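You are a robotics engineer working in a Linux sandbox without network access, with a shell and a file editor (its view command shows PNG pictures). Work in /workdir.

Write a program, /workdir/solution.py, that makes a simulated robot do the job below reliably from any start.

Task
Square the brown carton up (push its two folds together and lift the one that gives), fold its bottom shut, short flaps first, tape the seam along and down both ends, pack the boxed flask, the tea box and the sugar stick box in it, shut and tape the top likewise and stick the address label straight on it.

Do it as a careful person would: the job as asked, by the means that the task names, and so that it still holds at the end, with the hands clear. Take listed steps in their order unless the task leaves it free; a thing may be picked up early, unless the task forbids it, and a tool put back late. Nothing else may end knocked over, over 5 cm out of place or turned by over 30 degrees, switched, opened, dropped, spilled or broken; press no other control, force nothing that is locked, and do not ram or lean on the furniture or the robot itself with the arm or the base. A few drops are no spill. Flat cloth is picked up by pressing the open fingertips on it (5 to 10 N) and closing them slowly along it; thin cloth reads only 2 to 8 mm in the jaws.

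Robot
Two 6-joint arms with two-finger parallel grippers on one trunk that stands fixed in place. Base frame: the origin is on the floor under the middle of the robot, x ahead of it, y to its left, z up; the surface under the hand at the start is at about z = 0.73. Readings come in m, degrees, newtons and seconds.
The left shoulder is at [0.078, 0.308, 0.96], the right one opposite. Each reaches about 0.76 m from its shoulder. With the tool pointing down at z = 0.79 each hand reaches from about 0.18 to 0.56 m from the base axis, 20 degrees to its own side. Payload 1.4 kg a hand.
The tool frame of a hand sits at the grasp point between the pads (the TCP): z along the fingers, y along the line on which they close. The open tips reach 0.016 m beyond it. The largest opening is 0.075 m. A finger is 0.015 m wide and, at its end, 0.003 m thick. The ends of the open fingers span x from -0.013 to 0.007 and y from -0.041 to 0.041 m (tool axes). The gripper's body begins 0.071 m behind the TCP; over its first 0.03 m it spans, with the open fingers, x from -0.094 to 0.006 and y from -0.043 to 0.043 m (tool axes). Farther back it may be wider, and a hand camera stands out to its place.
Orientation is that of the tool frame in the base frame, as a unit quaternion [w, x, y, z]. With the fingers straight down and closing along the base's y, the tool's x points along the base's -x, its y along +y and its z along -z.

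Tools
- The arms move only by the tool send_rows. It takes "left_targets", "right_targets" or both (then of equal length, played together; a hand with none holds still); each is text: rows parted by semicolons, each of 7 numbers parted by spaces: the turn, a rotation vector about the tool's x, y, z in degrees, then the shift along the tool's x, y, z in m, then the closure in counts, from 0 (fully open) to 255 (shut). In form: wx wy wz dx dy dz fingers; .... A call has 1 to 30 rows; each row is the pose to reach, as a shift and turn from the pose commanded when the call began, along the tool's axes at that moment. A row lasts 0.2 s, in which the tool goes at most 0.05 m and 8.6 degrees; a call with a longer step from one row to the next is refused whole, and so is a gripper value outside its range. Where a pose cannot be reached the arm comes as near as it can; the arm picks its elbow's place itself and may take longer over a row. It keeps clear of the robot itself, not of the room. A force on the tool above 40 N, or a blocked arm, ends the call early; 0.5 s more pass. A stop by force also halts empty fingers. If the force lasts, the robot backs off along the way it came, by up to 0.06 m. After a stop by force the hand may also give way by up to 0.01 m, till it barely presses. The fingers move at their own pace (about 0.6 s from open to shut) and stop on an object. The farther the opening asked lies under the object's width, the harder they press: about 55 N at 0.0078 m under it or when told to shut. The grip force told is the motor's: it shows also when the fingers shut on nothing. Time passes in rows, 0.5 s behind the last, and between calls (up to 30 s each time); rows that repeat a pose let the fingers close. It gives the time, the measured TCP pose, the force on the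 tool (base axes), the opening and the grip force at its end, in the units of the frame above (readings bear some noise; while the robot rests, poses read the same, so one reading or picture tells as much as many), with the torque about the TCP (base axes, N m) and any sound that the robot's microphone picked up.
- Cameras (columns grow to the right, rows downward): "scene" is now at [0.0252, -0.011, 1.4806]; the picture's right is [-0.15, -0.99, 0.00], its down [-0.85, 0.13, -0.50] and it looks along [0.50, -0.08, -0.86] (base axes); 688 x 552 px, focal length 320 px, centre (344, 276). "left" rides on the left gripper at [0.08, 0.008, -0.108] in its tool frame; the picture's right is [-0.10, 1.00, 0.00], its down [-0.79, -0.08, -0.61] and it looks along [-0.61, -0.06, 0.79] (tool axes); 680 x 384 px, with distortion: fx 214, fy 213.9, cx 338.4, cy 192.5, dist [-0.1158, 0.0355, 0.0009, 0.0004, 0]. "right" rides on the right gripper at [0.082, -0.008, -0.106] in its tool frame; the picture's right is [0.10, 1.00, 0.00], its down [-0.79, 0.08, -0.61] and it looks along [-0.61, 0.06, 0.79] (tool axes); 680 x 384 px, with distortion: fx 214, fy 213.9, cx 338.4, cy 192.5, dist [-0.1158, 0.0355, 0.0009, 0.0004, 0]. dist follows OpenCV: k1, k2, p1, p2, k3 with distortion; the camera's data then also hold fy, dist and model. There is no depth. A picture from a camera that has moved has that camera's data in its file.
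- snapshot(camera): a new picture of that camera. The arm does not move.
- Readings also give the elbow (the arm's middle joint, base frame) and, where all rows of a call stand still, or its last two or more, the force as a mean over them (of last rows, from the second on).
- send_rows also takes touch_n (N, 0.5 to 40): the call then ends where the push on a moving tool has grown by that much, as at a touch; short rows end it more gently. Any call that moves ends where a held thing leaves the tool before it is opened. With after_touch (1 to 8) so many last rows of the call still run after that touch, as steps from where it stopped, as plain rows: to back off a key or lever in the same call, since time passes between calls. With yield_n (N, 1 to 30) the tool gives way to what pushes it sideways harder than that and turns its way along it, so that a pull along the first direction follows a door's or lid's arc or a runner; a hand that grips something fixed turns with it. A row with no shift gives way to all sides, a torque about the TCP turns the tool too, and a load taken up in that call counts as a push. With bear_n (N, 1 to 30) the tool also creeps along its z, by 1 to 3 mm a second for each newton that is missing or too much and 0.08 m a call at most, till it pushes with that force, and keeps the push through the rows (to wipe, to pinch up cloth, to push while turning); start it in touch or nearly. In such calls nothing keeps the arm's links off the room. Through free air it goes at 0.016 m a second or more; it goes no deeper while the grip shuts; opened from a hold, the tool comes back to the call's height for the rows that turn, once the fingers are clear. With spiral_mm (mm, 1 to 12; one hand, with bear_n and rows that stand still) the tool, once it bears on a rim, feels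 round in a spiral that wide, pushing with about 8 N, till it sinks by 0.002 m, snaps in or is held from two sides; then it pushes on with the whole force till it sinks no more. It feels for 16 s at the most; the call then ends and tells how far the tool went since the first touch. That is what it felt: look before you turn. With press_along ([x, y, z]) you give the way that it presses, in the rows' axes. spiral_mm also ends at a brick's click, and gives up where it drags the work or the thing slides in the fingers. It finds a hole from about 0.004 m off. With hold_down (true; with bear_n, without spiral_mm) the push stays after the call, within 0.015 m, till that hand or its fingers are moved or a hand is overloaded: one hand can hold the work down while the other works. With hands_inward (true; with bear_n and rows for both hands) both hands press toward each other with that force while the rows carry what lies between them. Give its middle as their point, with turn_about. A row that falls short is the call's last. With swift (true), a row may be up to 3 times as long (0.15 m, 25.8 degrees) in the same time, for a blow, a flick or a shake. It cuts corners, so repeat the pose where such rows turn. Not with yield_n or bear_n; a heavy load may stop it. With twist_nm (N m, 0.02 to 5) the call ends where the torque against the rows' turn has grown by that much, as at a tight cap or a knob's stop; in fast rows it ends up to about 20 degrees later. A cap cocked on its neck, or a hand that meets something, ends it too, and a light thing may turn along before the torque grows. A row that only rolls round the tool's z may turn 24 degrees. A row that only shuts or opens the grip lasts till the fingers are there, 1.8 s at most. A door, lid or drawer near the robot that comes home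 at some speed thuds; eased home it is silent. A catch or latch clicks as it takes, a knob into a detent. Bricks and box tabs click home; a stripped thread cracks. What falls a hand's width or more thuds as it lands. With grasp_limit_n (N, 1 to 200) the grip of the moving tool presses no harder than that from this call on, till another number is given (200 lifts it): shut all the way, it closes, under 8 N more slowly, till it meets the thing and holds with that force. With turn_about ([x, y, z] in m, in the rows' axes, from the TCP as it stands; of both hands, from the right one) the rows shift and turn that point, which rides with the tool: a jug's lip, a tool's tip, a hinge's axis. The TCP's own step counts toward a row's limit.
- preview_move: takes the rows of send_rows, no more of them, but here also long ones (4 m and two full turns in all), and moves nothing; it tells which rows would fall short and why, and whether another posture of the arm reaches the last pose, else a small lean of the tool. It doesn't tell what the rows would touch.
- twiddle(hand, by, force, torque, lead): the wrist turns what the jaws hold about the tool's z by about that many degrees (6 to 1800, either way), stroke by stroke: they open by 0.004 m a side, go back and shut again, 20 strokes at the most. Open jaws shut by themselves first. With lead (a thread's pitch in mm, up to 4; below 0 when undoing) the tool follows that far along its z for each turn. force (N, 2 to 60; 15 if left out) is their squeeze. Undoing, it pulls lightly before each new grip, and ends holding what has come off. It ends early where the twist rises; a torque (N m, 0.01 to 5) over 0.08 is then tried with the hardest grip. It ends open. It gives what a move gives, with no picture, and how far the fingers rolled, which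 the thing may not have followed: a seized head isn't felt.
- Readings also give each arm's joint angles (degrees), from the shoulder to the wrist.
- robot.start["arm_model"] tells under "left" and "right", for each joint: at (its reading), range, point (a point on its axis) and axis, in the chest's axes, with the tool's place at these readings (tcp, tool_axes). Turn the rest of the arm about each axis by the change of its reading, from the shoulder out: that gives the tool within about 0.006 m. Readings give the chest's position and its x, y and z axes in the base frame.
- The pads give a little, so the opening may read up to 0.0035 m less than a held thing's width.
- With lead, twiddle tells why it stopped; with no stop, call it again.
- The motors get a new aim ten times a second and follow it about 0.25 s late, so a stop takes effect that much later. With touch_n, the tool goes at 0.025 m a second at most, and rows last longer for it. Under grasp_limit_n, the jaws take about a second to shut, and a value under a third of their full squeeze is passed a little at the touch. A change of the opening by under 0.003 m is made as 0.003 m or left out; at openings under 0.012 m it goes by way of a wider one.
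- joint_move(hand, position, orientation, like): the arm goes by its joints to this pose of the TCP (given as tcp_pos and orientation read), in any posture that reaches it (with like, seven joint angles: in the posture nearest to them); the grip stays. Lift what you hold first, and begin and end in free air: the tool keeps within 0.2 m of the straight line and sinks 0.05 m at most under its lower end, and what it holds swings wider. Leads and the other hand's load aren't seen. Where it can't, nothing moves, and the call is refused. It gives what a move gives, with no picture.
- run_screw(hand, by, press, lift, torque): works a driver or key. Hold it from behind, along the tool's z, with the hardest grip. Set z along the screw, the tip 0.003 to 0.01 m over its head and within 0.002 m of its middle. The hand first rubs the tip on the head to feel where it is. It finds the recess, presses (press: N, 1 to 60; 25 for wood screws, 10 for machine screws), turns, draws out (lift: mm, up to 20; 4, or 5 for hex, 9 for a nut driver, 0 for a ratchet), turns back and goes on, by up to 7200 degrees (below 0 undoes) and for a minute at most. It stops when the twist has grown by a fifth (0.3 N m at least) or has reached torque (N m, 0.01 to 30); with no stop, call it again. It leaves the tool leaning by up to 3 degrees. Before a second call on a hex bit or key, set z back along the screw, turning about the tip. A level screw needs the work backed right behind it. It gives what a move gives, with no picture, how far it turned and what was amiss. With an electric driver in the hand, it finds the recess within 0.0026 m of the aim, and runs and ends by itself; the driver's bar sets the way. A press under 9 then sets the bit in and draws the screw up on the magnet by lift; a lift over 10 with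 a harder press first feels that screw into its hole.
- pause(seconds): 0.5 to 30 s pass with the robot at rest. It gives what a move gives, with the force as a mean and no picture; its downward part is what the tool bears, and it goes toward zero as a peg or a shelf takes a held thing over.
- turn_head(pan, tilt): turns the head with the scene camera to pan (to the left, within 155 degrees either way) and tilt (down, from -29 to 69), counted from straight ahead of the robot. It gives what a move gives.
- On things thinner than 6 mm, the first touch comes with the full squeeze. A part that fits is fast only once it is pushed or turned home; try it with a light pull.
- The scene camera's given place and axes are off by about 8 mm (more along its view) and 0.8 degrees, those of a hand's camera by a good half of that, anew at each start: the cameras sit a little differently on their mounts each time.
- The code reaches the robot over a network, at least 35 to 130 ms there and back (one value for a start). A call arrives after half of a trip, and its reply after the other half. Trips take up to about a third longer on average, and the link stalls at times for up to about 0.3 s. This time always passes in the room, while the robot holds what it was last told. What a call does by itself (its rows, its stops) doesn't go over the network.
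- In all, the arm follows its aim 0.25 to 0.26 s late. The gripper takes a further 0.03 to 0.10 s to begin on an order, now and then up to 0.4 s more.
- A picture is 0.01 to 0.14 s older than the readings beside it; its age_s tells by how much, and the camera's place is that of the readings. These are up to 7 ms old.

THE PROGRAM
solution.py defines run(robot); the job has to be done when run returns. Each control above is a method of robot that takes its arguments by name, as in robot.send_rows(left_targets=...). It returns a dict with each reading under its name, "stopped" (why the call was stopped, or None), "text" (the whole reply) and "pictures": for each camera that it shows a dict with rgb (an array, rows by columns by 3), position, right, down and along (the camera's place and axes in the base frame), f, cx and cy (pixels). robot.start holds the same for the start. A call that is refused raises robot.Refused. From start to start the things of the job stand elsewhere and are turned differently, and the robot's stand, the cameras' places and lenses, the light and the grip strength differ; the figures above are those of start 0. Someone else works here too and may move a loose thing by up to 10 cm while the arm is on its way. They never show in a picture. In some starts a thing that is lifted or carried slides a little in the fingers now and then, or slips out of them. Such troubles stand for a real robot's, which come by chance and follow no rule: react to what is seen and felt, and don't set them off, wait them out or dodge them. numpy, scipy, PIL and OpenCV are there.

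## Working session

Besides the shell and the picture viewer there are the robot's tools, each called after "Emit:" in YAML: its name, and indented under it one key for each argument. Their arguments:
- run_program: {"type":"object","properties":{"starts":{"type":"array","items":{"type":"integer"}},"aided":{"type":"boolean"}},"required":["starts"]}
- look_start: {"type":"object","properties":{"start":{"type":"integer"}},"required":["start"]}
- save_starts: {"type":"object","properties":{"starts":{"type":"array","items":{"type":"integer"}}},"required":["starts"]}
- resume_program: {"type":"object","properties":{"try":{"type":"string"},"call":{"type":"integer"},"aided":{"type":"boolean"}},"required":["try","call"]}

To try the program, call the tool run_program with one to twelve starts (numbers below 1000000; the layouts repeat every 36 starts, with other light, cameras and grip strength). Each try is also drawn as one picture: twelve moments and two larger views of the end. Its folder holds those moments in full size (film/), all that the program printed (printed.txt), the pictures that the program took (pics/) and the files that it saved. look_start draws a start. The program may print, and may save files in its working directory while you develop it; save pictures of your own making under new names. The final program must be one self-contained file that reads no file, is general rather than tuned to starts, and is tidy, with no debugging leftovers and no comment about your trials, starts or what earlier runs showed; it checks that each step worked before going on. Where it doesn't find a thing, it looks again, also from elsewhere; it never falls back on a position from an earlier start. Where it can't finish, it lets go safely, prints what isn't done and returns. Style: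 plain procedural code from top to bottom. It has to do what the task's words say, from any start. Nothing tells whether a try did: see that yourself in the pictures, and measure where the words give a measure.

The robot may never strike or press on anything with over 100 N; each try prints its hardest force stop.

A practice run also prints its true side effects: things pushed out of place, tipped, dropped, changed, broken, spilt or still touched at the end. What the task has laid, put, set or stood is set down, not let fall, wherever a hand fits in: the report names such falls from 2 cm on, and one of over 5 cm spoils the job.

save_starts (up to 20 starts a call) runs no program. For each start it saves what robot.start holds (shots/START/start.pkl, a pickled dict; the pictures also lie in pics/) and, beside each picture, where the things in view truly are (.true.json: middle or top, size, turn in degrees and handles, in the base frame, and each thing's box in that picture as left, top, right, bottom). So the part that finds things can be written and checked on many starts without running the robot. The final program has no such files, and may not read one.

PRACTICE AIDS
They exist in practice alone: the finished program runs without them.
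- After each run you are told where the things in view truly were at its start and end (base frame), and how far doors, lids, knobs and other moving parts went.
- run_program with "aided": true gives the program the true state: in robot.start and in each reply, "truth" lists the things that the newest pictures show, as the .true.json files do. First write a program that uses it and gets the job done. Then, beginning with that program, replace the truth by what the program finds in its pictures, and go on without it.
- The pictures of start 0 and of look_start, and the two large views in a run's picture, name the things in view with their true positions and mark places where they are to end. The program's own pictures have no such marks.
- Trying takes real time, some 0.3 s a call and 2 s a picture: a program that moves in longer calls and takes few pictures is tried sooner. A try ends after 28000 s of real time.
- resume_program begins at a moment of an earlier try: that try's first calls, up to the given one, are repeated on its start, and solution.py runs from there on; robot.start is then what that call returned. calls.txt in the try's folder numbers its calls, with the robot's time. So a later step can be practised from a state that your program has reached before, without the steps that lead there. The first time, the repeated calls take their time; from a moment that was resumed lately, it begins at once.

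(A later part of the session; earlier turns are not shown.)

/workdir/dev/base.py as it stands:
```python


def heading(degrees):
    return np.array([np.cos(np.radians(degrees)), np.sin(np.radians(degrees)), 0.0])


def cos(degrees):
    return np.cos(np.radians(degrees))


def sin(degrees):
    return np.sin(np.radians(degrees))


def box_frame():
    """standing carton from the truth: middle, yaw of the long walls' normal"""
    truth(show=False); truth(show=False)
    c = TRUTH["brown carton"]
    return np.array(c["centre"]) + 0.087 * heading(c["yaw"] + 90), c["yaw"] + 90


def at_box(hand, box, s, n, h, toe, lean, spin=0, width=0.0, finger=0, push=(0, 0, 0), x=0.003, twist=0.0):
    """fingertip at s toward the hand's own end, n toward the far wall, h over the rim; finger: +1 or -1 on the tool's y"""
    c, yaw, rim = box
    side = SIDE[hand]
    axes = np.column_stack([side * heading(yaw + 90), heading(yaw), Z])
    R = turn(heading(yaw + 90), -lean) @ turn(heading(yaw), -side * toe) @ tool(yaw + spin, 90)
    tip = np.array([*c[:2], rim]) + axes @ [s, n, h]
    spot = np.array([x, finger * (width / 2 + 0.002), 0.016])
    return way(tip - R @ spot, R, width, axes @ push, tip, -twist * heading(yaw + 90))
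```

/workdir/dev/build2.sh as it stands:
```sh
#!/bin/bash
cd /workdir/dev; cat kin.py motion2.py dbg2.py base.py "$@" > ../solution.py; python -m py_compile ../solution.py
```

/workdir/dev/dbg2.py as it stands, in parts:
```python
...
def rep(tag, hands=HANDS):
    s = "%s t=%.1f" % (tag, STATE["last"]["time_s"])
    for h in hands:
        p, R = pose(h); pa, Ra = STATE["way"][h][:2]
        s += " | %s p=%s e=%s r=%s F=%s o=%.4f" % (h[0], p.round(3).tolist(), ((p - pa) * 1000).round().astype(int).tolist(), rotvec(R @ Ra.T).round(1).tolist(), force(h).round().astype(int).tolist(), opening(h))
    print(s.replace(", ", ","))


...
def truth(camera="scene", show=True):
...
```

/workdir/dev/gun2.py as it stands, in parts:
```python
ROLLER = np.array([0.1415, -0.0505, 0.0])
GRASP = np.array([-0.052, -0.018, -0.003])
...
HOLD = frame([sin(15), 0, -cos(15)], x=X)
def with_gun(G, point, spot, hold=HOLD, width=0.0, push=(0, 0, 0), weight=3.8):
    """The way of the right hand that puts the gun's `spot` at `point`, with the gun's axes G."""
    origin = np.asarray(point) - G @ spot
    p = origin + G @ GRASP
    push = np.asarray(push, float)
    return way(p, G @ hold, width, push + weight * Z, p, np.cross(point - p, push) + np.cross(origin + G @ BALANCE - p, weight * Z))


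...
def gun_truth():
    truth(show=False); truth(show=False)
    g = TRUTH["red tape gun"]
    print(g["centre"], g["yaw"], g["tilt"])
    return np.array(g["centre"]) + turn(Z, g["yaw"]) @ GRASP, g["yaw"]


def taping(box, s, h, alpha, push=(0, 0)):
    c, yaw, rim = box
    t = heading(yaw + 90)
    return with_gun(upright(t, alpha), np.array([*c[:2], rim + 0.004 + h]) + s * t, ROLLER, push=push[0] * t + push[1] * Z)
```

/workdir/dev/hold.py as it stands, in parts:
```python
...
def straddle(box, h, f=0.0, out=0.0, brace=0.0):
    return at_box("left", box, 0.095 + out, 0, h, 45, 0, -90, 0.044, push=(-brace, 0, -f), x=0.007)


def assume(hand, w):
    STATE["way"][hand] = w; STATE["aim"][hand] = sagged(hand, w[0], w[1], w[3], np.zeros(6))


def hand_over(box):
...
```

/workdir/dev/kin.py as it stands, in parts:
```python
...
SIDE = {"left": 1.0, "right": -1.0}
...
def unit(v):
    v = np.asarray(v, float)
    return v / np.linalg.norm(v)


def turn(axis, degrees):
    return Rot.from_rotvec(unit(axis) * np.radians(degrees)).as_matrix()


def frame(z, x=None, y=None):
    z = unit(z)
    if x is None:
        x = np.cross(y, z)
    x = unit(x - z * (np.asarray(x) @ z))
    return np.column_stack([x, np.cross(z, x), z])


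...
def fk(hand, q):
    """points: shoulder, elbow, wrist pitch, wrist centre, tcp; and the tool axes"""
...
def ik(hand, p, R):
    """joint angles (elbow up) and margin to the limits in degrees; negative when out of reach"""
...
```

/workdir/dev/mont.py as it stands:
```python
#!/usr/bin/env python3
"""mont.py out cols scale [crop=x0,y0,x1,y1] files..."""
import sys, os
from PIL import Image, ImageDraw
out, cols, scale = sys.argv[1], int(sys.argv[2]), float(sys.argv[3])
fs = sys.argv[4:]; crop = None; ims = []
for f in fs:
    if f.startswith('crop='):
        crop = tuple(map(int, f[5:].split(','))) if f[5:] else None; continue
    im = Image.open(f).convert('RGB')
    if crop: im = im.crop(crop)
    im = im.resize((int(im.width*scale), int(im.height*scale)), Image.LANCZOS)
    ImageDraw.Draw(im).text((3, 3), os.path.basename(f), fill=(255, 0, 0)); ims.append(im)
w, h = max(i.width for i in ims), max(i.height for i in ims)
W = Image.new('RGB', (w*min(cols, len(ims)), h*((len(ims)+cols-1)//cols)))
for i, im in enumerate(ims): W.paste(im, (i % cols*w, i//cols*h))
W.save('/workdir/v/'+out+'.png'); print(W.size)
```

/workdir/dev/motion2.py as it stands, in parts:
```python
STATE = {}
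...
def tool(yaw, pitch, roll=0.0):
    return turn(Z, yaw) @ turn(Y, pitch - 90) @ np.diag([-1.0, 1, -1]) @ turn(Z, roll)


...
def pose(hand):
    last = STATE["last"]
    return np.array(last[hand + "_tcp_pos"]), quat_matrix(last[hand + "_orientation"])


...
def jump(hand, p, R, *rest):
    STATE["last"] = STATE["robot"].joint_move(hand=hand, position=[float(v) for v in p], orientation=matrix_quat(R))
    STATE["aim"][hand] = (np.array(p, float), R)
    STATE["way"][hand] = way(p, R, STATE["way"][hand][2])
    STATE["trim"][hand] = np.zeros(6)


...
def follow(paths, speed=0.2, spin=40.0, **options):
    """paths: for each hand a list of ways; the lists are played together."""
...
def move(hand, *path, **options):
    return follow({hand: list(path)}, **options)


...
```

```bash
cd /workdir
cd dev; cat > ex22.py <<'EOF'


def main(robot):
    c, yaw = box_frame(); print(c, yaw)
    box = (c, yaw, 0.917)
    T = lambda *a: taping(box, *a)
    assume("left", straddle(box, 0.004, 14))
    assume("right", with_gun(turn(Z, 66), np.array([0.4024, -0.547, 0.856]), GRASP))
    move("right", T(-0.24, 0.0, 0), speed=0.15); rep("up", ["right"]); gun_truth()
    move("right", T(-0.17, -0.06, 0), speed=0.15); rep("before", ["right"]); gun_truth()
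    for i in range(3):
        STATE["last"] = robot.pause(seconds=2); rep("wait", ["right"]); gun_truth()
EOF
./build2.sh gun2.py hold.py ex22.py; python mock.py ../runs/050_start22 2>&1 | tail -1 | cut -c1-200
```

```text
KeyError: 'red tape gun'
```

Emit:
resume_program:
  try: "054_start22"
  call: 162
  aided: true

```text
start 22: the program ran to its end; ended at 229 s after 17 calls; force stops 0; side effects: wp carton back bottom is still touched; wp carton front bottom is still touched; wp gun is still touched; picture: runs/055_start22/film.png
truly, at the start (base frame, m): brown carton middle [0.445, -0.163, 0.732], turned -85.0 degrees; boxed flask middle [0.38, 0.192, 0.757], turned -95.0 degrees; brown carton inside top [0.401, -0.167, 0.818], turned -85.0 degrees; tea box middle [0.498, 0.166, 0.751], turned -114.0 degrees; sugar stick box middle [0.627, 0.003, 0.747], turned 144.0 degrees; address label middle [0.614, 0.207, 0.805], turned -104.0 degrees; brown carton left bottom flap middle [0.353, -0.136, 0.739], turned to 0.0 degrees (shut 90.0, open 0.0); brown carton front bottom flap middle [0.352, -0.171, 0.732], turned to 0.0 degrees (shut 90.0, open 0.0); brown carton left wall middle [0.442, -0.128, 0.739], turned to 2.0 degrees (shut 90.0, open 0.0); brown carton back bottom flap middle [0.366, -0.34, 0.742], turned to 0.0 degrees (shut 90.0, open 0.0); brown carton left top flap middle [0.532, -0.12, 0.739], turned to 0.0 degrees (shut 90.0, open 0.0); brown carton back wall middle [0.459, -0.332, 0.742], turned to 178.0 degrees (shut 90.0, open 0.0); brown carton front top flap middle [0.539, -0.155, 0.732], turned to 0.0 degrees (shut 90.0, open 0.0); brown carton back top flap middle [0.553, -0.324, 0.742], turned to 0.0 degrees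 (shut 90.0, open 0.0)
truly, at the end (base frame, m): brown carton middle [0.34, -0.129, 0.866], turned -81.0 degrees; boxed flask middle [0.392, 0.387, 0.757], turned 174.0 degrees; brown carton inside top [0.425, -0.115, 0.911], turned -81.0 degrees; tea box middle [0.491, 0.168, 0.751], turned -120.0 degrees; sugar stick box middle [0.491, 0.302, 0.747], turned 177.0 degrees; address label middle [0.608, 0.232, 0.805], turned -118.0 degrees; brown carton left bottom flap middle [0.413, -0.038, 0.913], turned to 90.0 degrees (shut 90.0, open 0.0); red tape gun middle [0.455, -0.334, 0.999], turned -158.0 degrees; brown carton left wall middle [0.407, 0.004, 0.866], turned to 89.6 degrees (shut 90.0, open 0.0); brown carton back bottom flap middle [0.469, -0.11, 0.919], turned to 87.2 degrees (shut 90.0, open 0.0); brown carton front bottom flap middle [0.382, -0.122, 0.917], turned to 90.3 degrees (shut 90.0, open 0.0); brown carton back wall middle [0.512, -0.103, 0.866], turned to 90.4 degrees (shut 90.0, open 0.0); brown carton left top flap middle [0.407, 0.004, 0.777], turned to 0.0 degrees (shut 90.0, open 0.0); brown carton right bottom flap middle [0.438, -0.194, 0.913], turned to 90.0 degrees (shut 90.0, open 0.0); brown carton right wall middle [0.445, -0.236, 0.866], turned to 89.6 degrees (shut 90.0, open 0.0); brown carton front top flap middle [0.341, -0.129, 0.773], turned to 1.3 degrees (shut 90.0, open 0.0)
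truly, parts that move: brown carton left bottom flap turns from 90 (shut) to 0 (open) degrees: 0 at the start, 0 to 90 on the way, 90 at the end; brown carton front bottom flap turns from 90 (shut) to 0 (open) degrees: 0 at the start, 0 to 90.3 on the way, 90.3 at the end; brown carton left wall turns from 90 (shut) to 0 (open) degrees: 2 at the start, 2 to 90.2 on the way, 89.6 at the end; brown carton back bottom flap turns from 90 (shut) to 0 (open) degrees: 0 at the start, 0 to 90.3 on the way, 87.2 at the end; brown carton left top flap turns from 90 (shut) to 0 (open) degrees: 0 at the start, 0 to 0 on the way, 0 at the end; brown carton back wall turns from 90 (shut) to 0 (open) degrees: 178 at the start, 89.8 to 178 on the way, 90.4 at the end; brown carton front top flap turns from 90 (shut) to 0 (open) degrees: 0 at the start, 0 to 2.6 on the way, 1.3 at the end; brown carton back top flap turns from 90 (shut) to 0 (open) degrees: 0 at the start, -0.3 to 0 on the way, -0.3 at the end
[ 0.4259 -0.1154  0.866 ] 9.0
up t=218.3 | r p=[0.47,-0.385,1.107] e=[-1,-1,-8] r=[0.5,0.9,-0.6] F=[-2,0,-6] o=0.0218
[0.468, -0.404, 1.055] 158.0 89
before t=219.9 | r p=[0.457,-0.315,1.05] e=[-3,0,-4] r=[-0.1,1.1,-0.0] F=[2,-1,-3] o=0.0218
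[0.456, -0.334, 0.999] -158.0 88
wait t=222.7 | r p=[0.457,-0.315,1.05] e=[-3,0,-4] r=[-0.1,1.1,-0.0] F=[1,-1,-4] o=0.0218
[0.456, -0.334, 0.999] -158.0 88
wait t=225.6 | r p=[0.457,-0.315,1.05] e=[-3,0,-4] r=[-0.1,1.1,-0.0] F=[2,0,-3] o=0.0218
[0.455, -0.334, 0.999] -158.0 88
wait t=228.4 | r p=[0.457,-0.315,1.05] e=[-3,0,-4] r=[-0.1,1.1,-0.0] F=[1,0,-2] o=0.0218
[0.455, -0.334, 0.999] -158.0 88
```

```bash
cd /workdir; tail -1 runs/055_start22/calls.txt; cd dev; python - <<'EOF'
s=open('dbg2.py').read()
s=s.replace('''    print(s.replace(", ", ","))''','''    print(s.replace(", ", ","), STATE["last"].get("heard", ""))''')
open('dbg2.py','w').write(s)
EOF
cat > ex23.py <<'EOF'


def main(robot):
    c, yaw = box_frame(); print(c, yaw)
    box = (c, yaw, 0.917)
    T = lambda *a: taping(box, *a)
    assume("left", straddle(box, 0.004, 14))
    assume("right", T(-0.17, -0.06, 0))
    def show(tag):
        rep(tag, ["right"]); truth()
    follow({"right": [T(-0.1355, -0.06, 0), T(-0.1355, -0.06, 0, (4, 0))], "left": [straddle(box, 0.004, 15), straddle(box, 0.004, 15, 0, 1)]}, speed=0.04); show("wall")
    move("right", T(-0.1355, -0.02, 0, (4, 2)), T(-0.1355, 0.0, 0, (4, 2)), speed=0.04); show("up")
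    move("right", T(-0.134, 0.008, 2, (3.5, 1)), T(-0.128, 0.014, 5, (3, 0)), T(-0.11, 0.014, 8, (2, -2)), speed=0.04); show("over")
    move("right", T(-0.1, 0.012, 8, (2, -5)), T(-0.06, 0.012, 8, (2, -6)), speed=0.04); show("along")
    move("right", T(-0.03, 0.012, 8, (2, -8)), speed=0.04); show("along")
    move("left", straddle(box, 0.004, 0), straddle(box, 0.03, 0, 0.03), straddle(box, 0.04, 0, 0.2), speed=0.1); show("left out")
    jump("left", [0.25, 0.35, 1.0], tool(-40, 50))
    move("right", T(0.03, 0.012, 15, (2, -8)), speed=0.04); show("along")
    move("right", T(0.11, 0.012, 35, (2, -8)), speed=0.04); show("along"); truth("left")
EOF
./build2.sh gun2.py hold.py ex23.py; python mock.py ../runs/055_start22 2>&1 | tail -3 | cut -c1-200
```

```text
179 228.6 s snapshot
dry run ok
```

Emit:
resume_program:
  try: "055_start22"
  call: 170
  aided: true

```text
start 22: the program ran to its end; ended at 246 s after 20 calls; force stops 0; side effects: wp gun is still touched; picture: runs/056_start22/film.png
truly, at the start (base frame, m): brown carton middle [0.445, -0.163, 0.732], turned -85.0 degrees; boxed flask middle [0.38, 0.192, 0.757], turned -95.0 degrees; brown carton inside top [0.401, -0.167, 0.818], turned -85.0 degrees; tea box middle [0.498, 0.166, 0.751], turned -114.0 degrees; sugar stick box middle [0.627, 0.003, 0.747], turned 144.0 degrees; address label middle [0.614, 0.207, 0.805], turned -104.0 degrees; brown carton left bottom flap middle [0.353, -0.136, 0.739], turned to 0.0 degrees (shut 90.0, open 0.0); brown carton front bottom flap middle [0.352, -0.171, 0.732], turned to 0.0 degrees (shut 90.0, open 0.0); brown carton left wall middle [0.442, -0.128, 0.739], turned to 2.0 degrees (shut 90.0, open 0.0); brown carton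 back bottom flap middle [0.366, -0.34, 0.742], turned to 0.0 degrees (shut 90.0, open 0.0); brown carton left top flap middle [0.532, -0.12, 0.739], turned to 0.0 degrees (shut 90.0, open 0.0); brown carton back wall middle [0.459, -0.332, 0.742], turned to 178.0 degrees (shut 90.0, open 0.0); brown carton front top flap middle [0.539, -0.155, 0.732], turned to 0.0 degrees (shut 90.0, open 0.0); brown carton back top flap middle [0.553, -0.324, 0.742], turned to 0.0 degrees (shut 90.0, open 0.0)
truly, at the end (base frame, m): brown carton middle [0.341, -0.132, 0.866], turned -81.0 degrees; boxed flask middle [0.392, 0.387, 0.757], turned 174.0 degrees; brown carton inside top [0.426, -0.118, 0.911], turned -81.0 degrees; tea box middle [0.491, 0.168, 0.751], turned -120.0 degrees; sugar stick box middle [0.491, 0.302, 0.747], turned 177.0 degrees; address label middle [0.608, 0.232, 0.805], turned -118.0 degrees; red tape gun middle [0.401, 0.062, 1.034], turned -82.0 degrees; brown carton left wall middle [0.407, 0.002, 0.866], turned to 89.7 degrees (shut 90.0, open 0.0); brown carton back bottom flap middle [0.47, -0.111, 0.917], turned to 90.3 degrees (shut 90.0, open 0.0); brown carton front bottom flap middle [0.383, -0.125, 0.917], turned to 90.3 degrees (shut 90.0, open 0.0); brown carton left top flap middle [0.407, 0.002, 0.777], turned to 0.0 degrees (shut 90.0, open 0.0); brown carton right bottom flap middle [0.439, -0.196, 0.913], turned to 90.0 degrees (shut 90.0, open 0.0); brown carton front top flap middle [0.341, -0.131, 0.773], turned to 1.0 degrees (shut 90.0, open 0.0); label feeder middle [0.631, 0.22, 0.767], turned -118.0 degrees
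truly, parts that move: brown carton left bottom flap turns from 90 (shut) to 0 (open) degrees: 0 at the start, 0 to 90 on the way, 90 at the end; brown carton front bottom flap turns from 90 (shut) to 0 (open) degrees: 0 at the start, 0 to 90.3 on the way, 90.3 at the end; brown carton left wall turns from 90 (shut) to 0 (open) degrees: 2 at the start, 2 to 89.7 on the way, 89.7 at the end; brown carton back bottom flap turns from 90 (shut) to 0 (open) degrees: 0 at the start, 0 to 90.3 on the way, 90.3 at the end; brown carton left top flap turns from 90 (shut) to 0 (open) degrees: 0 at the start, 0 to 0 on the way, 0 at the end; brown carton back wall turns from 90 (shut) to 0 (open) degrees: 178 at the start, 90.3 to 178 on the way, 90.3 at the end; brown carton front top flap turns from 90 (shut) to 0 (open) degrees: 0 at the start, 0 to 1.3 on the way, 1 at the end; brown carton back top flap turns from 90 (shut) to 0 (open) degrees: 0 at the start, -0.3 to 0 on the way, 0 at the end
[ 0.4259 -0.1154  0.866 ] 9.0
wall t=222.8 | r p=[0.454,-0.278,1.053] e=[-1,3,-1] r=[0.9,0.7,0.4] F=[2,-5,-2] o=0.0218 
   T: kb=87 fb=90 ft=1 lb=90 lw=89 rb=90 ([0.34, -0.129, 0.866], -81.0, 90)
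up t=225.7 | r p=[0.454,-0.261,1.125] e=[-1,20,11] r=[5.5,-1.1,3.7] F=[1,0,-5] o=0.0218 
   T: kb=87 fb=90 ft=1 lb=90 lw=89 rb=90 ([0.34, -0.129, 0.866], -81.0, 90)
over t=227.8 | r p=[0.444,-0.217,1.129] e=[-3,12,-2] r=[3.1,1.0,2.0] F=[0,-2,-4] o=0.0218 
   T: kb=87 fb=90 ft=1 lb=90 lw=89 rb=90 ([0.34, -0.129, 0.866], -81.0, 90)
along t=230.6 | r p=[0.436,-0.168,1.124] e=[-3,11,-5] r=[2.4,0.8,1.8] F=[0,-1,0] o=0.0218 rip, rip
   T: kb=90 fb=90 ft=1 lb=90 lw=89 rb=90 ([0.34, -0.129, 0.866], -81.0, 90)
along t=232.3 | r p=[0.432,-0.141,1.123] e=[-3,9,-6] r=[2.0,1.1,1.5] F=[-1,-2,2] o=0.0218 rip
   T: kb=90 fb=90 ft=1 lb=90 lw=89 rb=90 ([0.34, -0.129, 0.866], -81.0, 90)
left out t=236.2 | r p=[0.432,-0.14,1.124] e=[-3,9,-6] r=[1.9,1.1,1.7] F=[-1,-2,2] o=0.0218 
   T: kb=90 fb=90 lb=90 lw=89 rb=90 ([0.34, -0.129, 0.866], -81.0, 90)
along t=240.4 | r p=[0.419,-0.057,1.123] e=[-3,10,-5] r=[2.9,1.0,1.7] F=[0,-2,1] o=0.0218 rip, rip
   T: kb=90 fb=90 ft=1 lb=90 lw=89 ([0.34, -0.129, 0.866], -81.0, 90)
along t=245.3 | r p=[0.394,0.102,1.068] e=[-4,25,-42] r=[4.4,4.2,3.3] F=[-2,-6,-7] o=0.0218 rip, rip
   T: kb=90 fb=90 ft=1 lb=90 lw=89 rb=90 ([0.341, -0.132, 0.866], -81.0, 90)
   T: kb=90 fb=90 ft=1 lw=89 rb=90 ([0.341, -0.132, 0.866], -81.0, 90)
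```

```bash
cd /workdir; python dev/mont.py out 3 2.0 crop=130,110,430,400 $(ls runs/056_start22/pics/*scene.png | tail -8); cp v/out.png v/a.png; python dev/mont.py out 1 1.5 $(ls runs/056_start22/pics/*left.png | tail -1)
```

```text
(1800, 1740)
(1020, 576)
```

View /workdir/v/a.png

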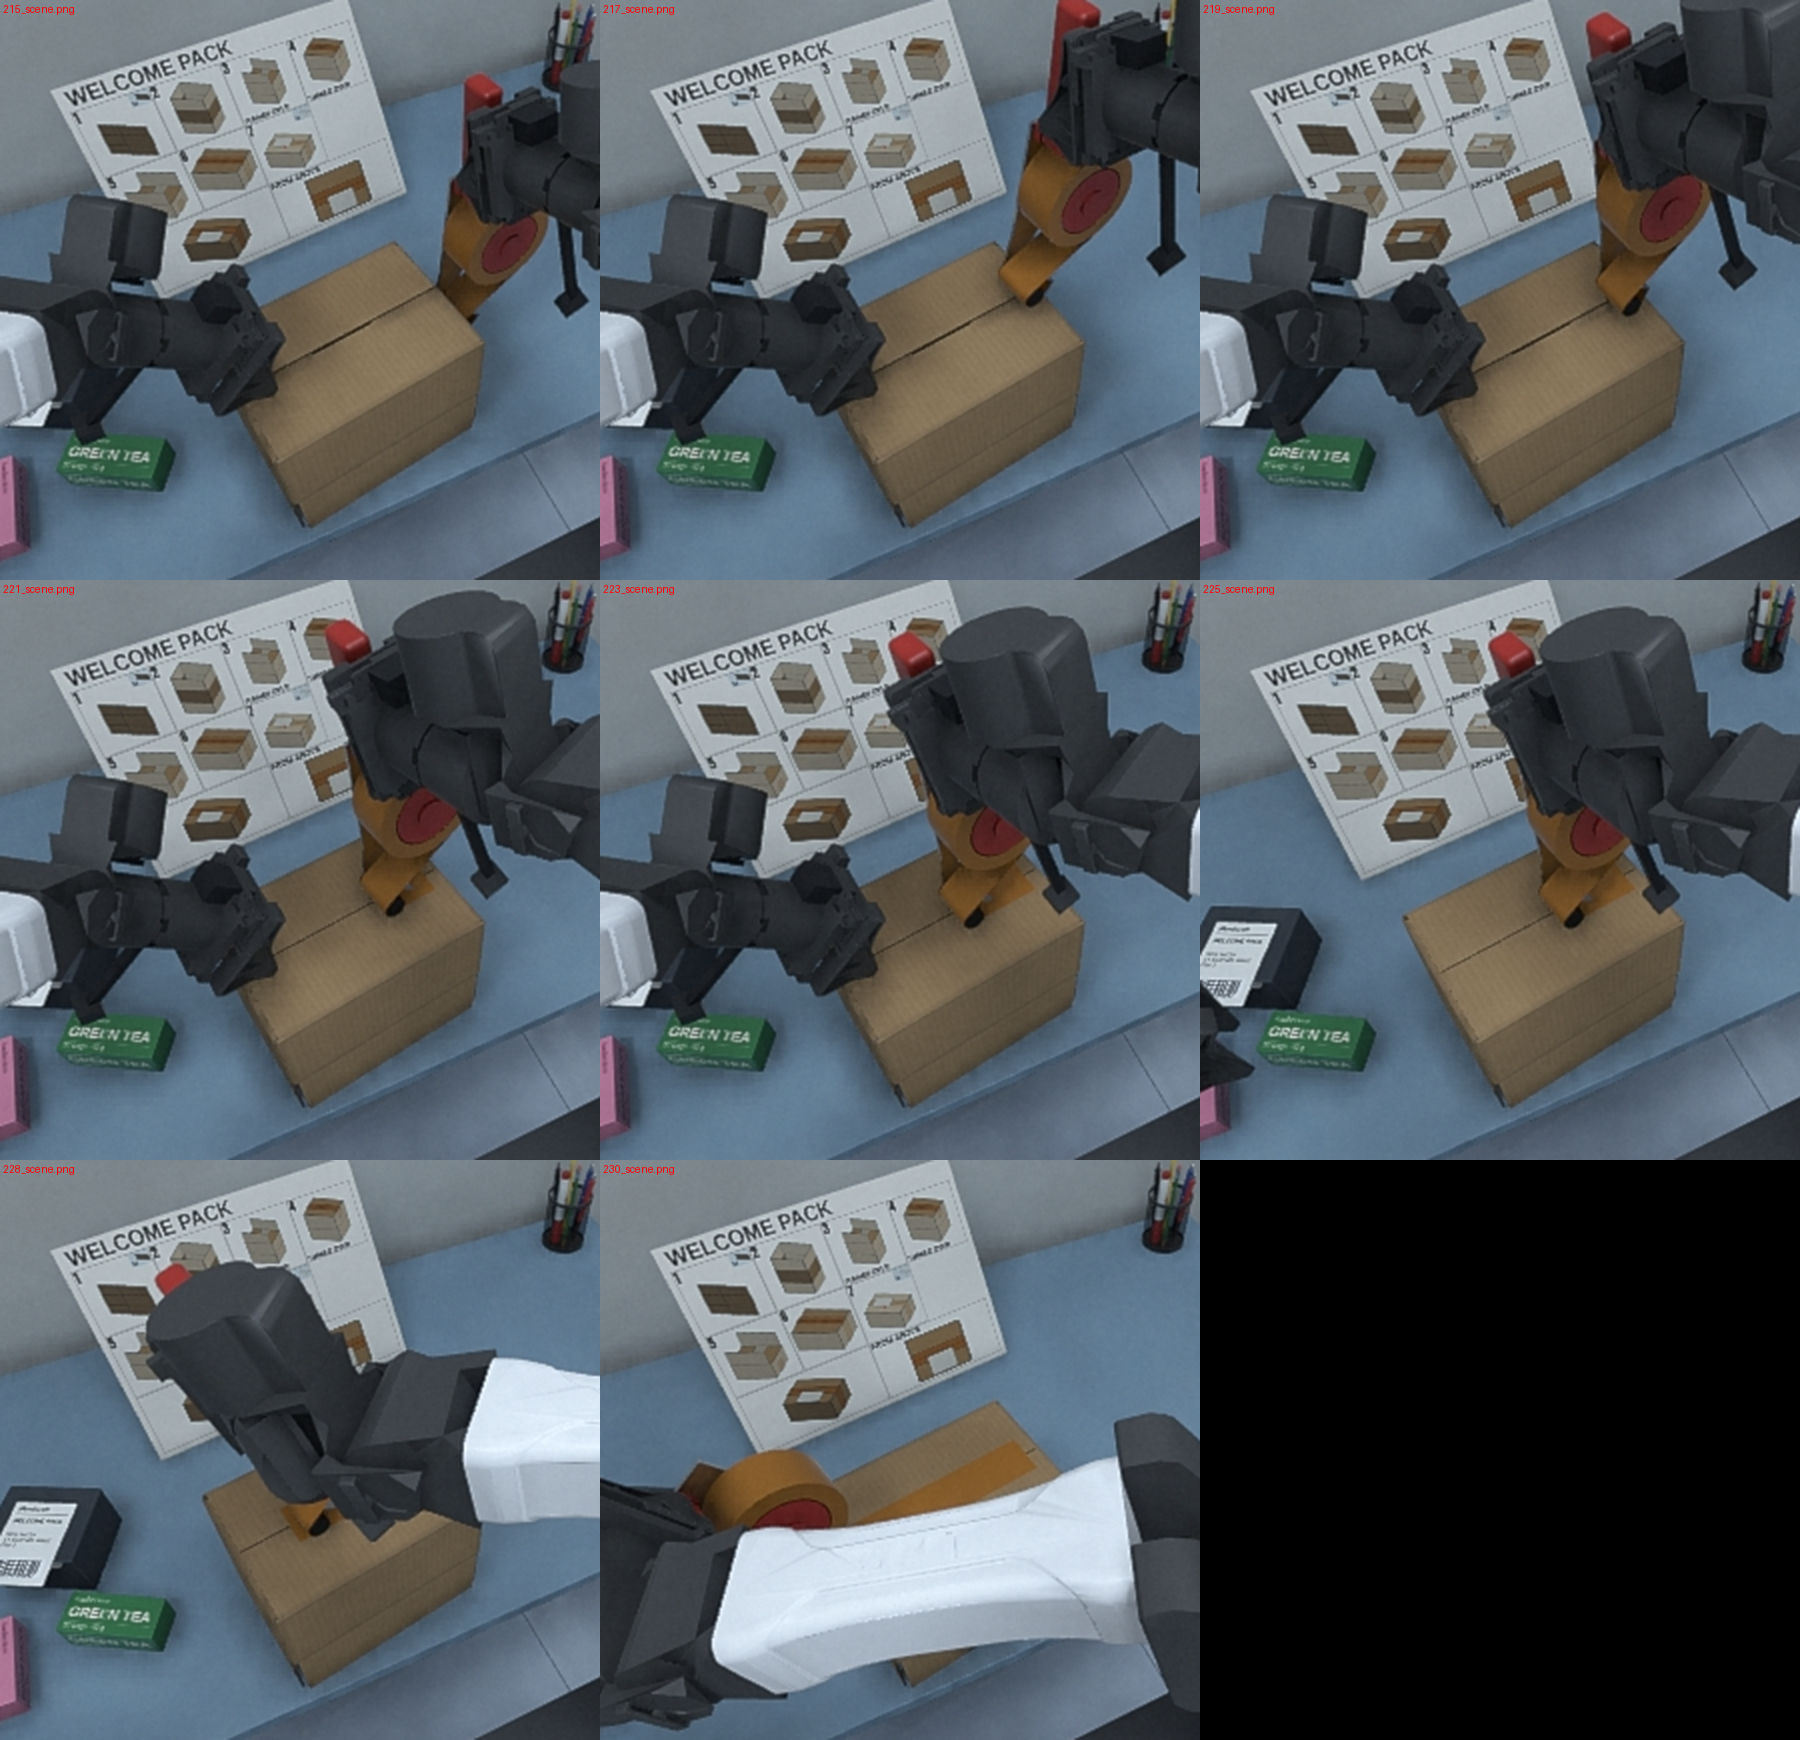

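View /workdir/v/out.png

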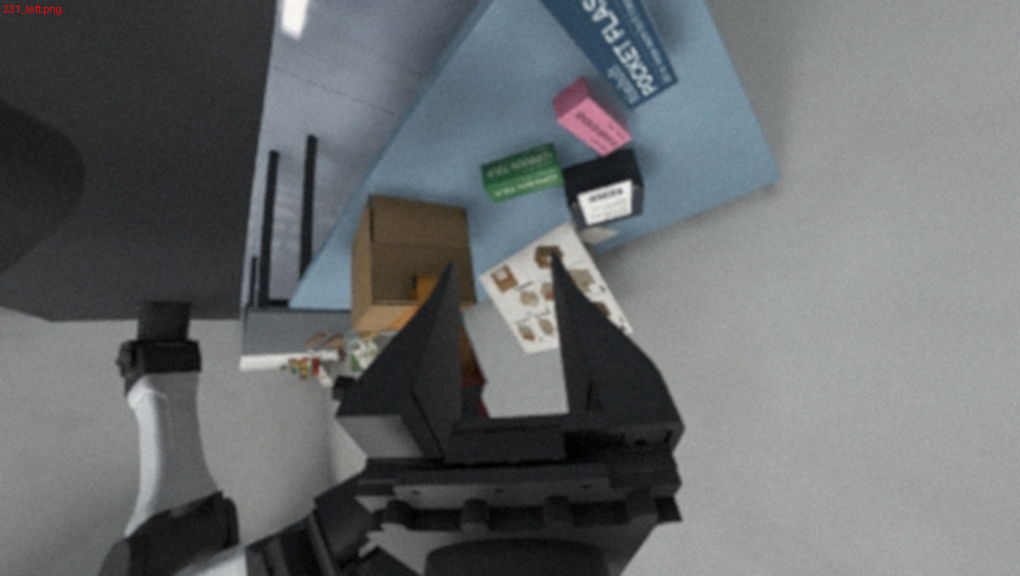

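```bash
cd /workdir
tail -1 runs/056_start22/calls.txt; cd dev; cat > lookat.py <<'EOF'


def look2(hand, eye, target, local=(-0.9, 0, 0.42)):
    best = None
    along = unit(np.asarray(target) - np.asarray(eye))
    local = frame(local, y=[0, 1, 0])
    for roll in range(0, 360, 10):
        R = frame(along, x=[0.01, 0.02, -1]) @ turn(Z, roll) @ local.T
        p = np.asarray(eye) - R @ [0.08, 0.008 * SIDE[hand], -0.107]
        q, margin = ik(hand, p, R)
        low = min(p[2] - 0.04, (p + R @ [-0.094, 0, -0.071])[2] - 0.045, fk(hand, q)[0][3][2] - 0.08)
        m = min(margin, 15) + 100 * p[1] * SIDE[hand]
        if margin > 0 and low > 0.81 and (best is None or m > best[0]):
            best = (m, p, R)
    print("look", best[1], best[2][:, 2])
    jump(hand, best[1], best[2])
EOF
cat > ex24.py <<'EOF'


def main(robot):
    c, yaw = box_frame(); print(c, yaw)
    box = (c, yaw, 0.917)
    T = lambda *a: taping(box, *a)
    assume("right", T(0.11, 0.012, 35, (2, -8)))
    def show(tag):
        rep(tag, ["right"]); truth("left")
        p, R = pose("right"); G = R @ HOLD.T; r = p + G @ (ROLLER - GRASP) - [*c[:2], 0.921]
        print("    roller s,n,h", r @ heading(yaw + 90), r @ heading(yaw), r[2])
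    look2("left", [0.33, 0.17, 0.86], [0.405, 0.01, 0.89]); show("start")
    move("right", T(0.1355, -0.03, 45, (0, -1.5)), speed=0.04); show("wall")
    move("right", T(0.1355, -0.03, 45, (-2, -1.5)), speed=0.04); show("press")
    move("right", T(0.1355, -0.06, 45, (-2, -1.5)), speed=0.04); show("down")
    for a in (35, 25, 15):
        move("right", T(0.1355, -0.06, a, (-2, -1.5)), speed=0.04); show("tilt")
    move("right", T(0.17, -0.06, 25), speed=0.04); show("away")
    move("right", T(0.2, -0.03, 25), speed=0.04); show("away")
EOF
./build2.sh gun2.py hold.py lookat.py ex24.py; python mock.py ../runs/056_start22 2>&1 | tail -3 | cut -c1-200
```

```text
190 245.5 s snapshot
dry run ok
```

Emit:
resume_program:
  try: "056_start22"
  call: 190
  aided: true

```text
start 22: the program crashed; ended at 246 s after 3 calls; force stops 0; side effects: wp gun is still touched; picture: runs/057_start22/film.png
truly, at the start (base frame, m): brown carton middle [0.445, -0.163, 0.732], turned -85.0 degrees; boxed flask middle [0.38, 0.192, 0.757], turned -95.0 degrees; brown carton inside top [0.401, -0.167, 0.818], turned -85.0 degrees; tea box middle [0.498, 0.166, 0.751], turned -114.0 degrees; sugar stick box middle [0.627, 0.003, 0.747], turned 144.0 degrees; address label middle [0.614, 0.207, 0.805], turned -104.0 degrees; brown carton left bottom flap middle [0.353, -0.136, 0.739], turned to 0.0 degrees (shut 90.0, open 0.0); brown carton front bottom flap middle [0.352, -0.171, 0.732], turned to 0.0 degrees (shut 90.0, open 0.0); brown carton left wall middle [0.442, -0.128, 0.739], turned to 2.0 degrees (shut 90.0, open 0.0); brown carton back bottom flap middle [0.366, -0.34, 0.742], turned to 0.0 degrees (shut 90.0, open 0.0); brown carton left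 top flap middle [0.532, -0.12, 0.739], turned to 0.0 degrees (shut 90.0, open 0.0); brown carton back wall middle [0.459, -0.332, 0.742], turned to 178.0 degrees (shut 90.0, open 0.0); brown carton front top flap middle [0.539, -0.155, 0.732], turned to 0.0 degrees (shut 90.0, open 0.0); brown carton back top flap middle [0.553, -0.324, 0.742], turned to 0.0 degrees (shut 90.0, open 0.0)
truly, at the end (base frame, m): brown carton middle [0.341, -0.132, 0.866], turned -81.0 degrees; boxed flask middle [0.392, 0.387, 0.757], turned 174.0 degrees; brown carton inside top [0.426, -0.118, 0.911], turned -81.0 degrees; tea box middle [0.491, 0.168, 0.751], turned -120.0 degrees; sugar stick box middle [0.491, 0.302, 0.747], turned 177.0 degrees; address label middle [0.608, 0.232, 0.805], turned -118.0 degrees; red tape gun middle [0.401, 0.062, 1.034], turned -82.0 degrees; brown carton left wall middle [0.407, 0.002, 0.866], turned to 89.7 degrees (shut 90.0, open 0.0); brown carton back bottom flap middle [0.47, -0.111, 0.917], turned to 90.3 degrees (shut 90.0, open 0.0); brown carton front bottom flap middle [0.383, -0.125, 0.917], turned to 90.3 degrees (shut 90.0, open 0.0); brown carton left top flap middle [0.407, 0.002, 0.777], turned to 0.0 degrees (shut 90.0, open 0.0); brown carton right bottom flap middle [0.439, -0.196, 0.913], turned to 90.0 degrees (shut 90.0, open 0.0); brown carton front top flap middle [0.341, -0.131, 0.773], turned to 1.0 degrees (shut 90.0, open 0.0); label feeder middle [0.631, 0.22, 0.767], turned -118.0 degrees
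truly, parts that move: brown carton left bottom flap turns from 90 (shut) to 0 (open) degrees: 0 at the start, 0 to 90 on the way, 90 at the end; brown carton front bottom flap turns from 90 (shut) to 0 (open) degrees: 0 at the start, 0 to 90.3 on the way, 90.3 at the end; brown carton left wall turns from 90 (shut) to 0 (open) degrees: 2 at the start, 2 to 89.7 on the way, 89.7 at the end; brown carton back bottom flap turns from 90 (shut) to 0 (open) degrees: 0 at the start, 0 to 90.3 on the way, 90.3 at the end; brown carton left top flap turns from 90 (shut) to 0 (open) degrees: 0 at the start, 0 to 0 on the way, 0 at the end; brown carton back wall turns from 90 (shut) to 0 (open) degrees: 178 at the start, 90.3 to 178 on the way, 90.3 at the end; brown carton front top flap turns from 90 (shut) to 0 (open) degrees: 0 at the start, 0 to 1.3 on the way, 1 at the end; brown carton back top flap turns from 90 (shut) to 0 (open) degrees: 0 at the start, -0.3 to 0 on the way, 0 at the end
[ 0.4269 -0.1184  0.866 ] 9.0
look [0.433  0.0849 0.852 ] [ 0.9738 -0.0585 -0.2198]
Traceback (most recent call last):
  File "solution.py", line 260, in run
    main(robot)
    ~~~~^^^^^^^
  File "solution.py", line 425, in main
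    look2("left", [0.33, 0.17, 0.86], [0.405, 0.01, 0.89]); show("start")
    ~~~~~^^^^^^^^^^^^^^^^^^^^^^^^^^^^^^^^^^^^^^^^^^^^^^^^^
  File "solution.py", line 413, in look2
    jump(hand, best[1], best[2])
    ~~~~^^^^^^^^^^^^^^^^^^^^^^^^
  File "solution.py", line 159, in jump
    STATE["last"] = STATE["robot"].joint_move(hand=hand, position=[float(v) for v in p], orientation=matrix_quat(R))
                    ~~~~~~~~~~~~~~~~~~~~~~~~~^^^^^^^^^^^^^^^^^^^^^^^^^^^^^^^^^^^^^^^^^^^^^^^^^^^^^^^^^^^^^^^^^^^^^^^
Refused: it found no way there; nothing moved
```

```bash
cd /workdir/dev; sed -i 's/    look2("left", .*; show("start")/    move("left", way([0.38, 0.17, 0.83], tool(-35, 36), 0)); show("start")/' ex24.py; ./build2.sh gun2.py hold.py lookat.py ex24.py; python mock.py ../runs/056_start22 2>&1 | tail -3 | cut -c1-200
```

```text
dry run ok
```

Emit:
resume_program:
  try: "056_start22"
  call: 190
  aided: true

```text
start 22: the program ran to its end; ended at 262 s after 20 calls; force stops 0; side effects: wp gun is still touched; picture: runs/058_start22/film.png
truly, at the start (base frame, m): brown carton middle [0.445, -0.163, 0.732], turned -85.0 degrees; boxed flask middle [0.38, 0.192, 0.757], turned -95.0 degrees; brown carton inside top [0.401, -0.167, 0.818], turned -85.0 degrees; tea box middle [0.498, 0.166, 0.751], turned -114.0 degrees; sugar stick box middle [0.627, 0.003, 0.747], turned 144.0 degrees; address label middle [0.614, 0.207, 0.805], turned -104.0 degrees; brown carton left bottom flap middle [0.353, -0.136, 0.739], turned to 0.0 degrees (shut 90.0, open 0.0); brown carton front bottom flap middle [0.352, -0.171, 0.732], turned to 0.0 degrees (shut 90.0, open 0.0); brown carton left wall middle [0.442, -0.128, 0.739], turned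 to 2.0 degrees (shut 90.0, open 0.0); brown carton back bottom flap middle [0.366, -0.34, 0.742], turned to 0.0 degrees (shut 90.0, open 0.0); brown carton left top flap middle [0.532, -0.12, 0.739], turned to 0.0 degrees (shut 90.0, open 0.0); brown carton back wall middle [0.459, -0.332, 0.742], turned to 178.0 degrees (shut 90.0, open 0.0); brown carton front top flap middle [0.539, -0.155, 0.732], turned to 0.0 degrees (shut 90.0, open 0.0); brown carton back top flap middle [0.553, -0.324, 0.742], turned to 0.0 degrees (shut 90.0, open 0.0)
truly, at the end (base frame, m): brown carton middle [0.348, -0.187, 0.866], turned -82.0 degrees; boxed flask middle [0.392, 0.387, 0.757], turned 174.0 degrees; brown carton inside top [0.434, -0.175, 0.911], turned -82.0 degrees; tea box middle [0.491, 0.168, 0.751], turned -120.0 degrees; sugar stick box middle [0.491, 0.302, 0.747], turned 177.0 degrees; address label middle [0.608, 0.232, 0.805], turned -118.0 degrees; red tape gun middle [0.395, 0.098, 1.043], turned -79.0 degrees; brown carton left wall middle [0.418, -0.055, 0.866], turned to 89.7 degrees (shut 90.0, open 0.0); brown carton left top flap middle [0.418, -0.055, 0.777], turned to 0.0 degrees (shut 90.0, open 0.0); label feeder middle [0.631, 0.22, 0.767], turned -118.0 degrees; brown carton left bottom flap middle [0.423, -0.098, 0.913], turned to 90.0 degrees (shut 90.0, open 0.0); brown carton front bottom flap middle [0.391, -0.181, 0.917], turned to 90.3 degrees (shut 90.0, open 0.0); brown carton back bottom flap middle [0.477, -0.17, 0.917], turned to 90.2 degrees (shut 90.0, open 0.0); brown carton front top flap middle [0.348, -0.187, 0.773], turned to 1.0 degrees (shut 90.0, open 0.0); brown carton back top flap middle [0.52, -0.165, 0.773], turned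 to 0.0 degrees (shut 90.0, open 0.0); brown carton right bottom flap middle [0.445, -0.254, 0.913], turned to 90.0 degrees (shut 90.0, open 0.0)
truly, parts that move: brown carton left bottom flap turns from 90 (shut) to 0 (open) degrees: 0 at the start, 0 to 90 on the way, 90 at the end; brown carton front bottom flap turns from 90 (shut) to 0 (open) degrees: 0 at the start, 0 to 90.3 on the way, 90.3 at the end; brown carton left wall turns from 90 (shut) to 0 (open) degrees: 2 at the start, 2 to 89.7 on the way, 89.7 at the end; brown carton back bottom flap turns from 90 (shut) to 0 (open) degrees: 0 at the start, 0 to 90.3 on the way, 90.2 at the end; brown carton left top flap turns from 90 (shut) to 0 (open) degrees: 0 at the start, 0 to 0 on the way, 0 at the end; brown carton back wall turns from 90 (shut) to 0 (open) degrees: 178 at the start, 178 to 178 on the way, 178 at the end; brown carton front top flap turns from 90 (shut) to 0 (open) degrees: 0 at the start, 0 to 1 on the way, 1 at the end; brown carton back top flap turns from 90 (shut) to 0 (open) degrees: 0 at the start, 0 to 0 on the way, 0 at the end
[ 0.4269 -0.1184  0.866 ] 9.0
start t=247.8 | r p=[0.394,0.102,1.069] e=[-5,28,-41] r=[4.6,4.2,3.5] F=[-2,1,-4] o=0.0218 
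   T: kb=90 fb=90 ft=1 lw=89 rb=90 ([0.341, -0.132, 0.866], -81.0, 90)
    roller s,n,h 0.1544060745948676 -0.006817726513264964 -0.03605053360648103
wall t=249.7 | r p=[0.39,0.134,1.044] e=[-1,6,-7] r=[1.2,1.0,1.1] F=[-2,-4,-4] o=0.0218 
   T: kb=90 fb=90 ft=1 lw=89 rb=90 ([0.341, -0.132, 0.866], -81.0, 90)
    roller s,n,h 0.1446815131130509 0.0003648605492571494 -0.03961982038124434
press t=250.8 | r p=[0.391,0.126,1.043] e=[0,-3,-8] r=[-2.7,1.3,-0.6] F=[1,2,-3] o=0.0218 
   T: kb=90 fb=90 ft=1 lw=89 rb=90 ([0.342, -0.145, 0.866], -80.0, 90)
    roller s,n,h 0.12607083895164573 -0.006148003525279813 -0.03222028747664685
down t=252.3 | r p=[0.393,0.125,1.032] e=[3,-4,12] r=[0.6,-1.4,-2.3] F=[1,3,0] o=0.0218 
   T: kb=90 fb=90 ft=1 lw=89 rb=90 ([0.342, -0.145, 0.866], -80.0, 90)
    roller s,n,h 0.13265375159045437 0.0014342312788094092 -0.04911341616395093
tilt t=254.0 | r p=[0.396,0.095,1.025] e=[0,-4,-13] r=[-4.0,1.1,-1.2] F=[1,3,-4] o=0.0218 
   T: kb=90 fb=90 ft=1 lw=89 rb=90 ([0.343, -0.153, 0.866], -81.0, 90)
    roller s,n,h 0.11964727570879695 -0.007344410252759393 -0.06677721318883445
tilt t=255.7 | r p=[0.401,0.062,1.036] e=[0,-6,-14] r=[-5.0,1.3,-1.0] F=[0,2,-3] o=0.0218 
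   T: kb=90 fb=90 ft=1 lw=89 rb=90 ([0.345, -0.166, 0.866], -81.0, 90)
    roller s,n,h 0.11430615970028617 -0.008661906953904244 -0.06847192486862674
tilt t=257.4 | r p=[0.405,0.025,1.042] e=[-1,-9,-14] r=[-5.5,1.3,-0.8] F=[1,3,-2] o=0.0218 
   T: kb=90 fb=90 ft=1 lw=89 rb=90 ([0.348, -0.187, 0.866], -82.0, 90)
    roller s,n,h 0.10868748363187464 -0.010280235123795996 -0.07124679541110268
away t=260.3 | r p=[0.394,0.106,1.051] e=[-1,4,1] r=[0.5,0.1,0.0] F=[2,5,-3] o=0.0218 snap
   T: kb=90 fb=90 ft=1 lw=89 rb=90 ([0.348, -0.187, 0.866], -82.0, 90)
    roller s,n,h 0.17580649437833049 -0.0008030201828388285 -0.059342680670336656
away t=262.2 | r p=[0.39,0.134,1.081] e=[-1,3,1] r=[0.6,0.0,0.3] F=[-2,-4,-6] o=0.0218 
   T: kb=90 fb=90 ft=1 lw=89 rb=90 ([0.348, -0.187, 0.866], -82.0, 90)
    roller s,n,h 0.2050330315003401 3.885516616329575e-05 -0.029633450655865978
```

```bash
cd /workdir; python dev/mont.py out 3 1.7 crop=250,60,600,330 $(ls runs/058_start22/pics/*left.png | tail -9)
```

```text
(1785, 1377)
```

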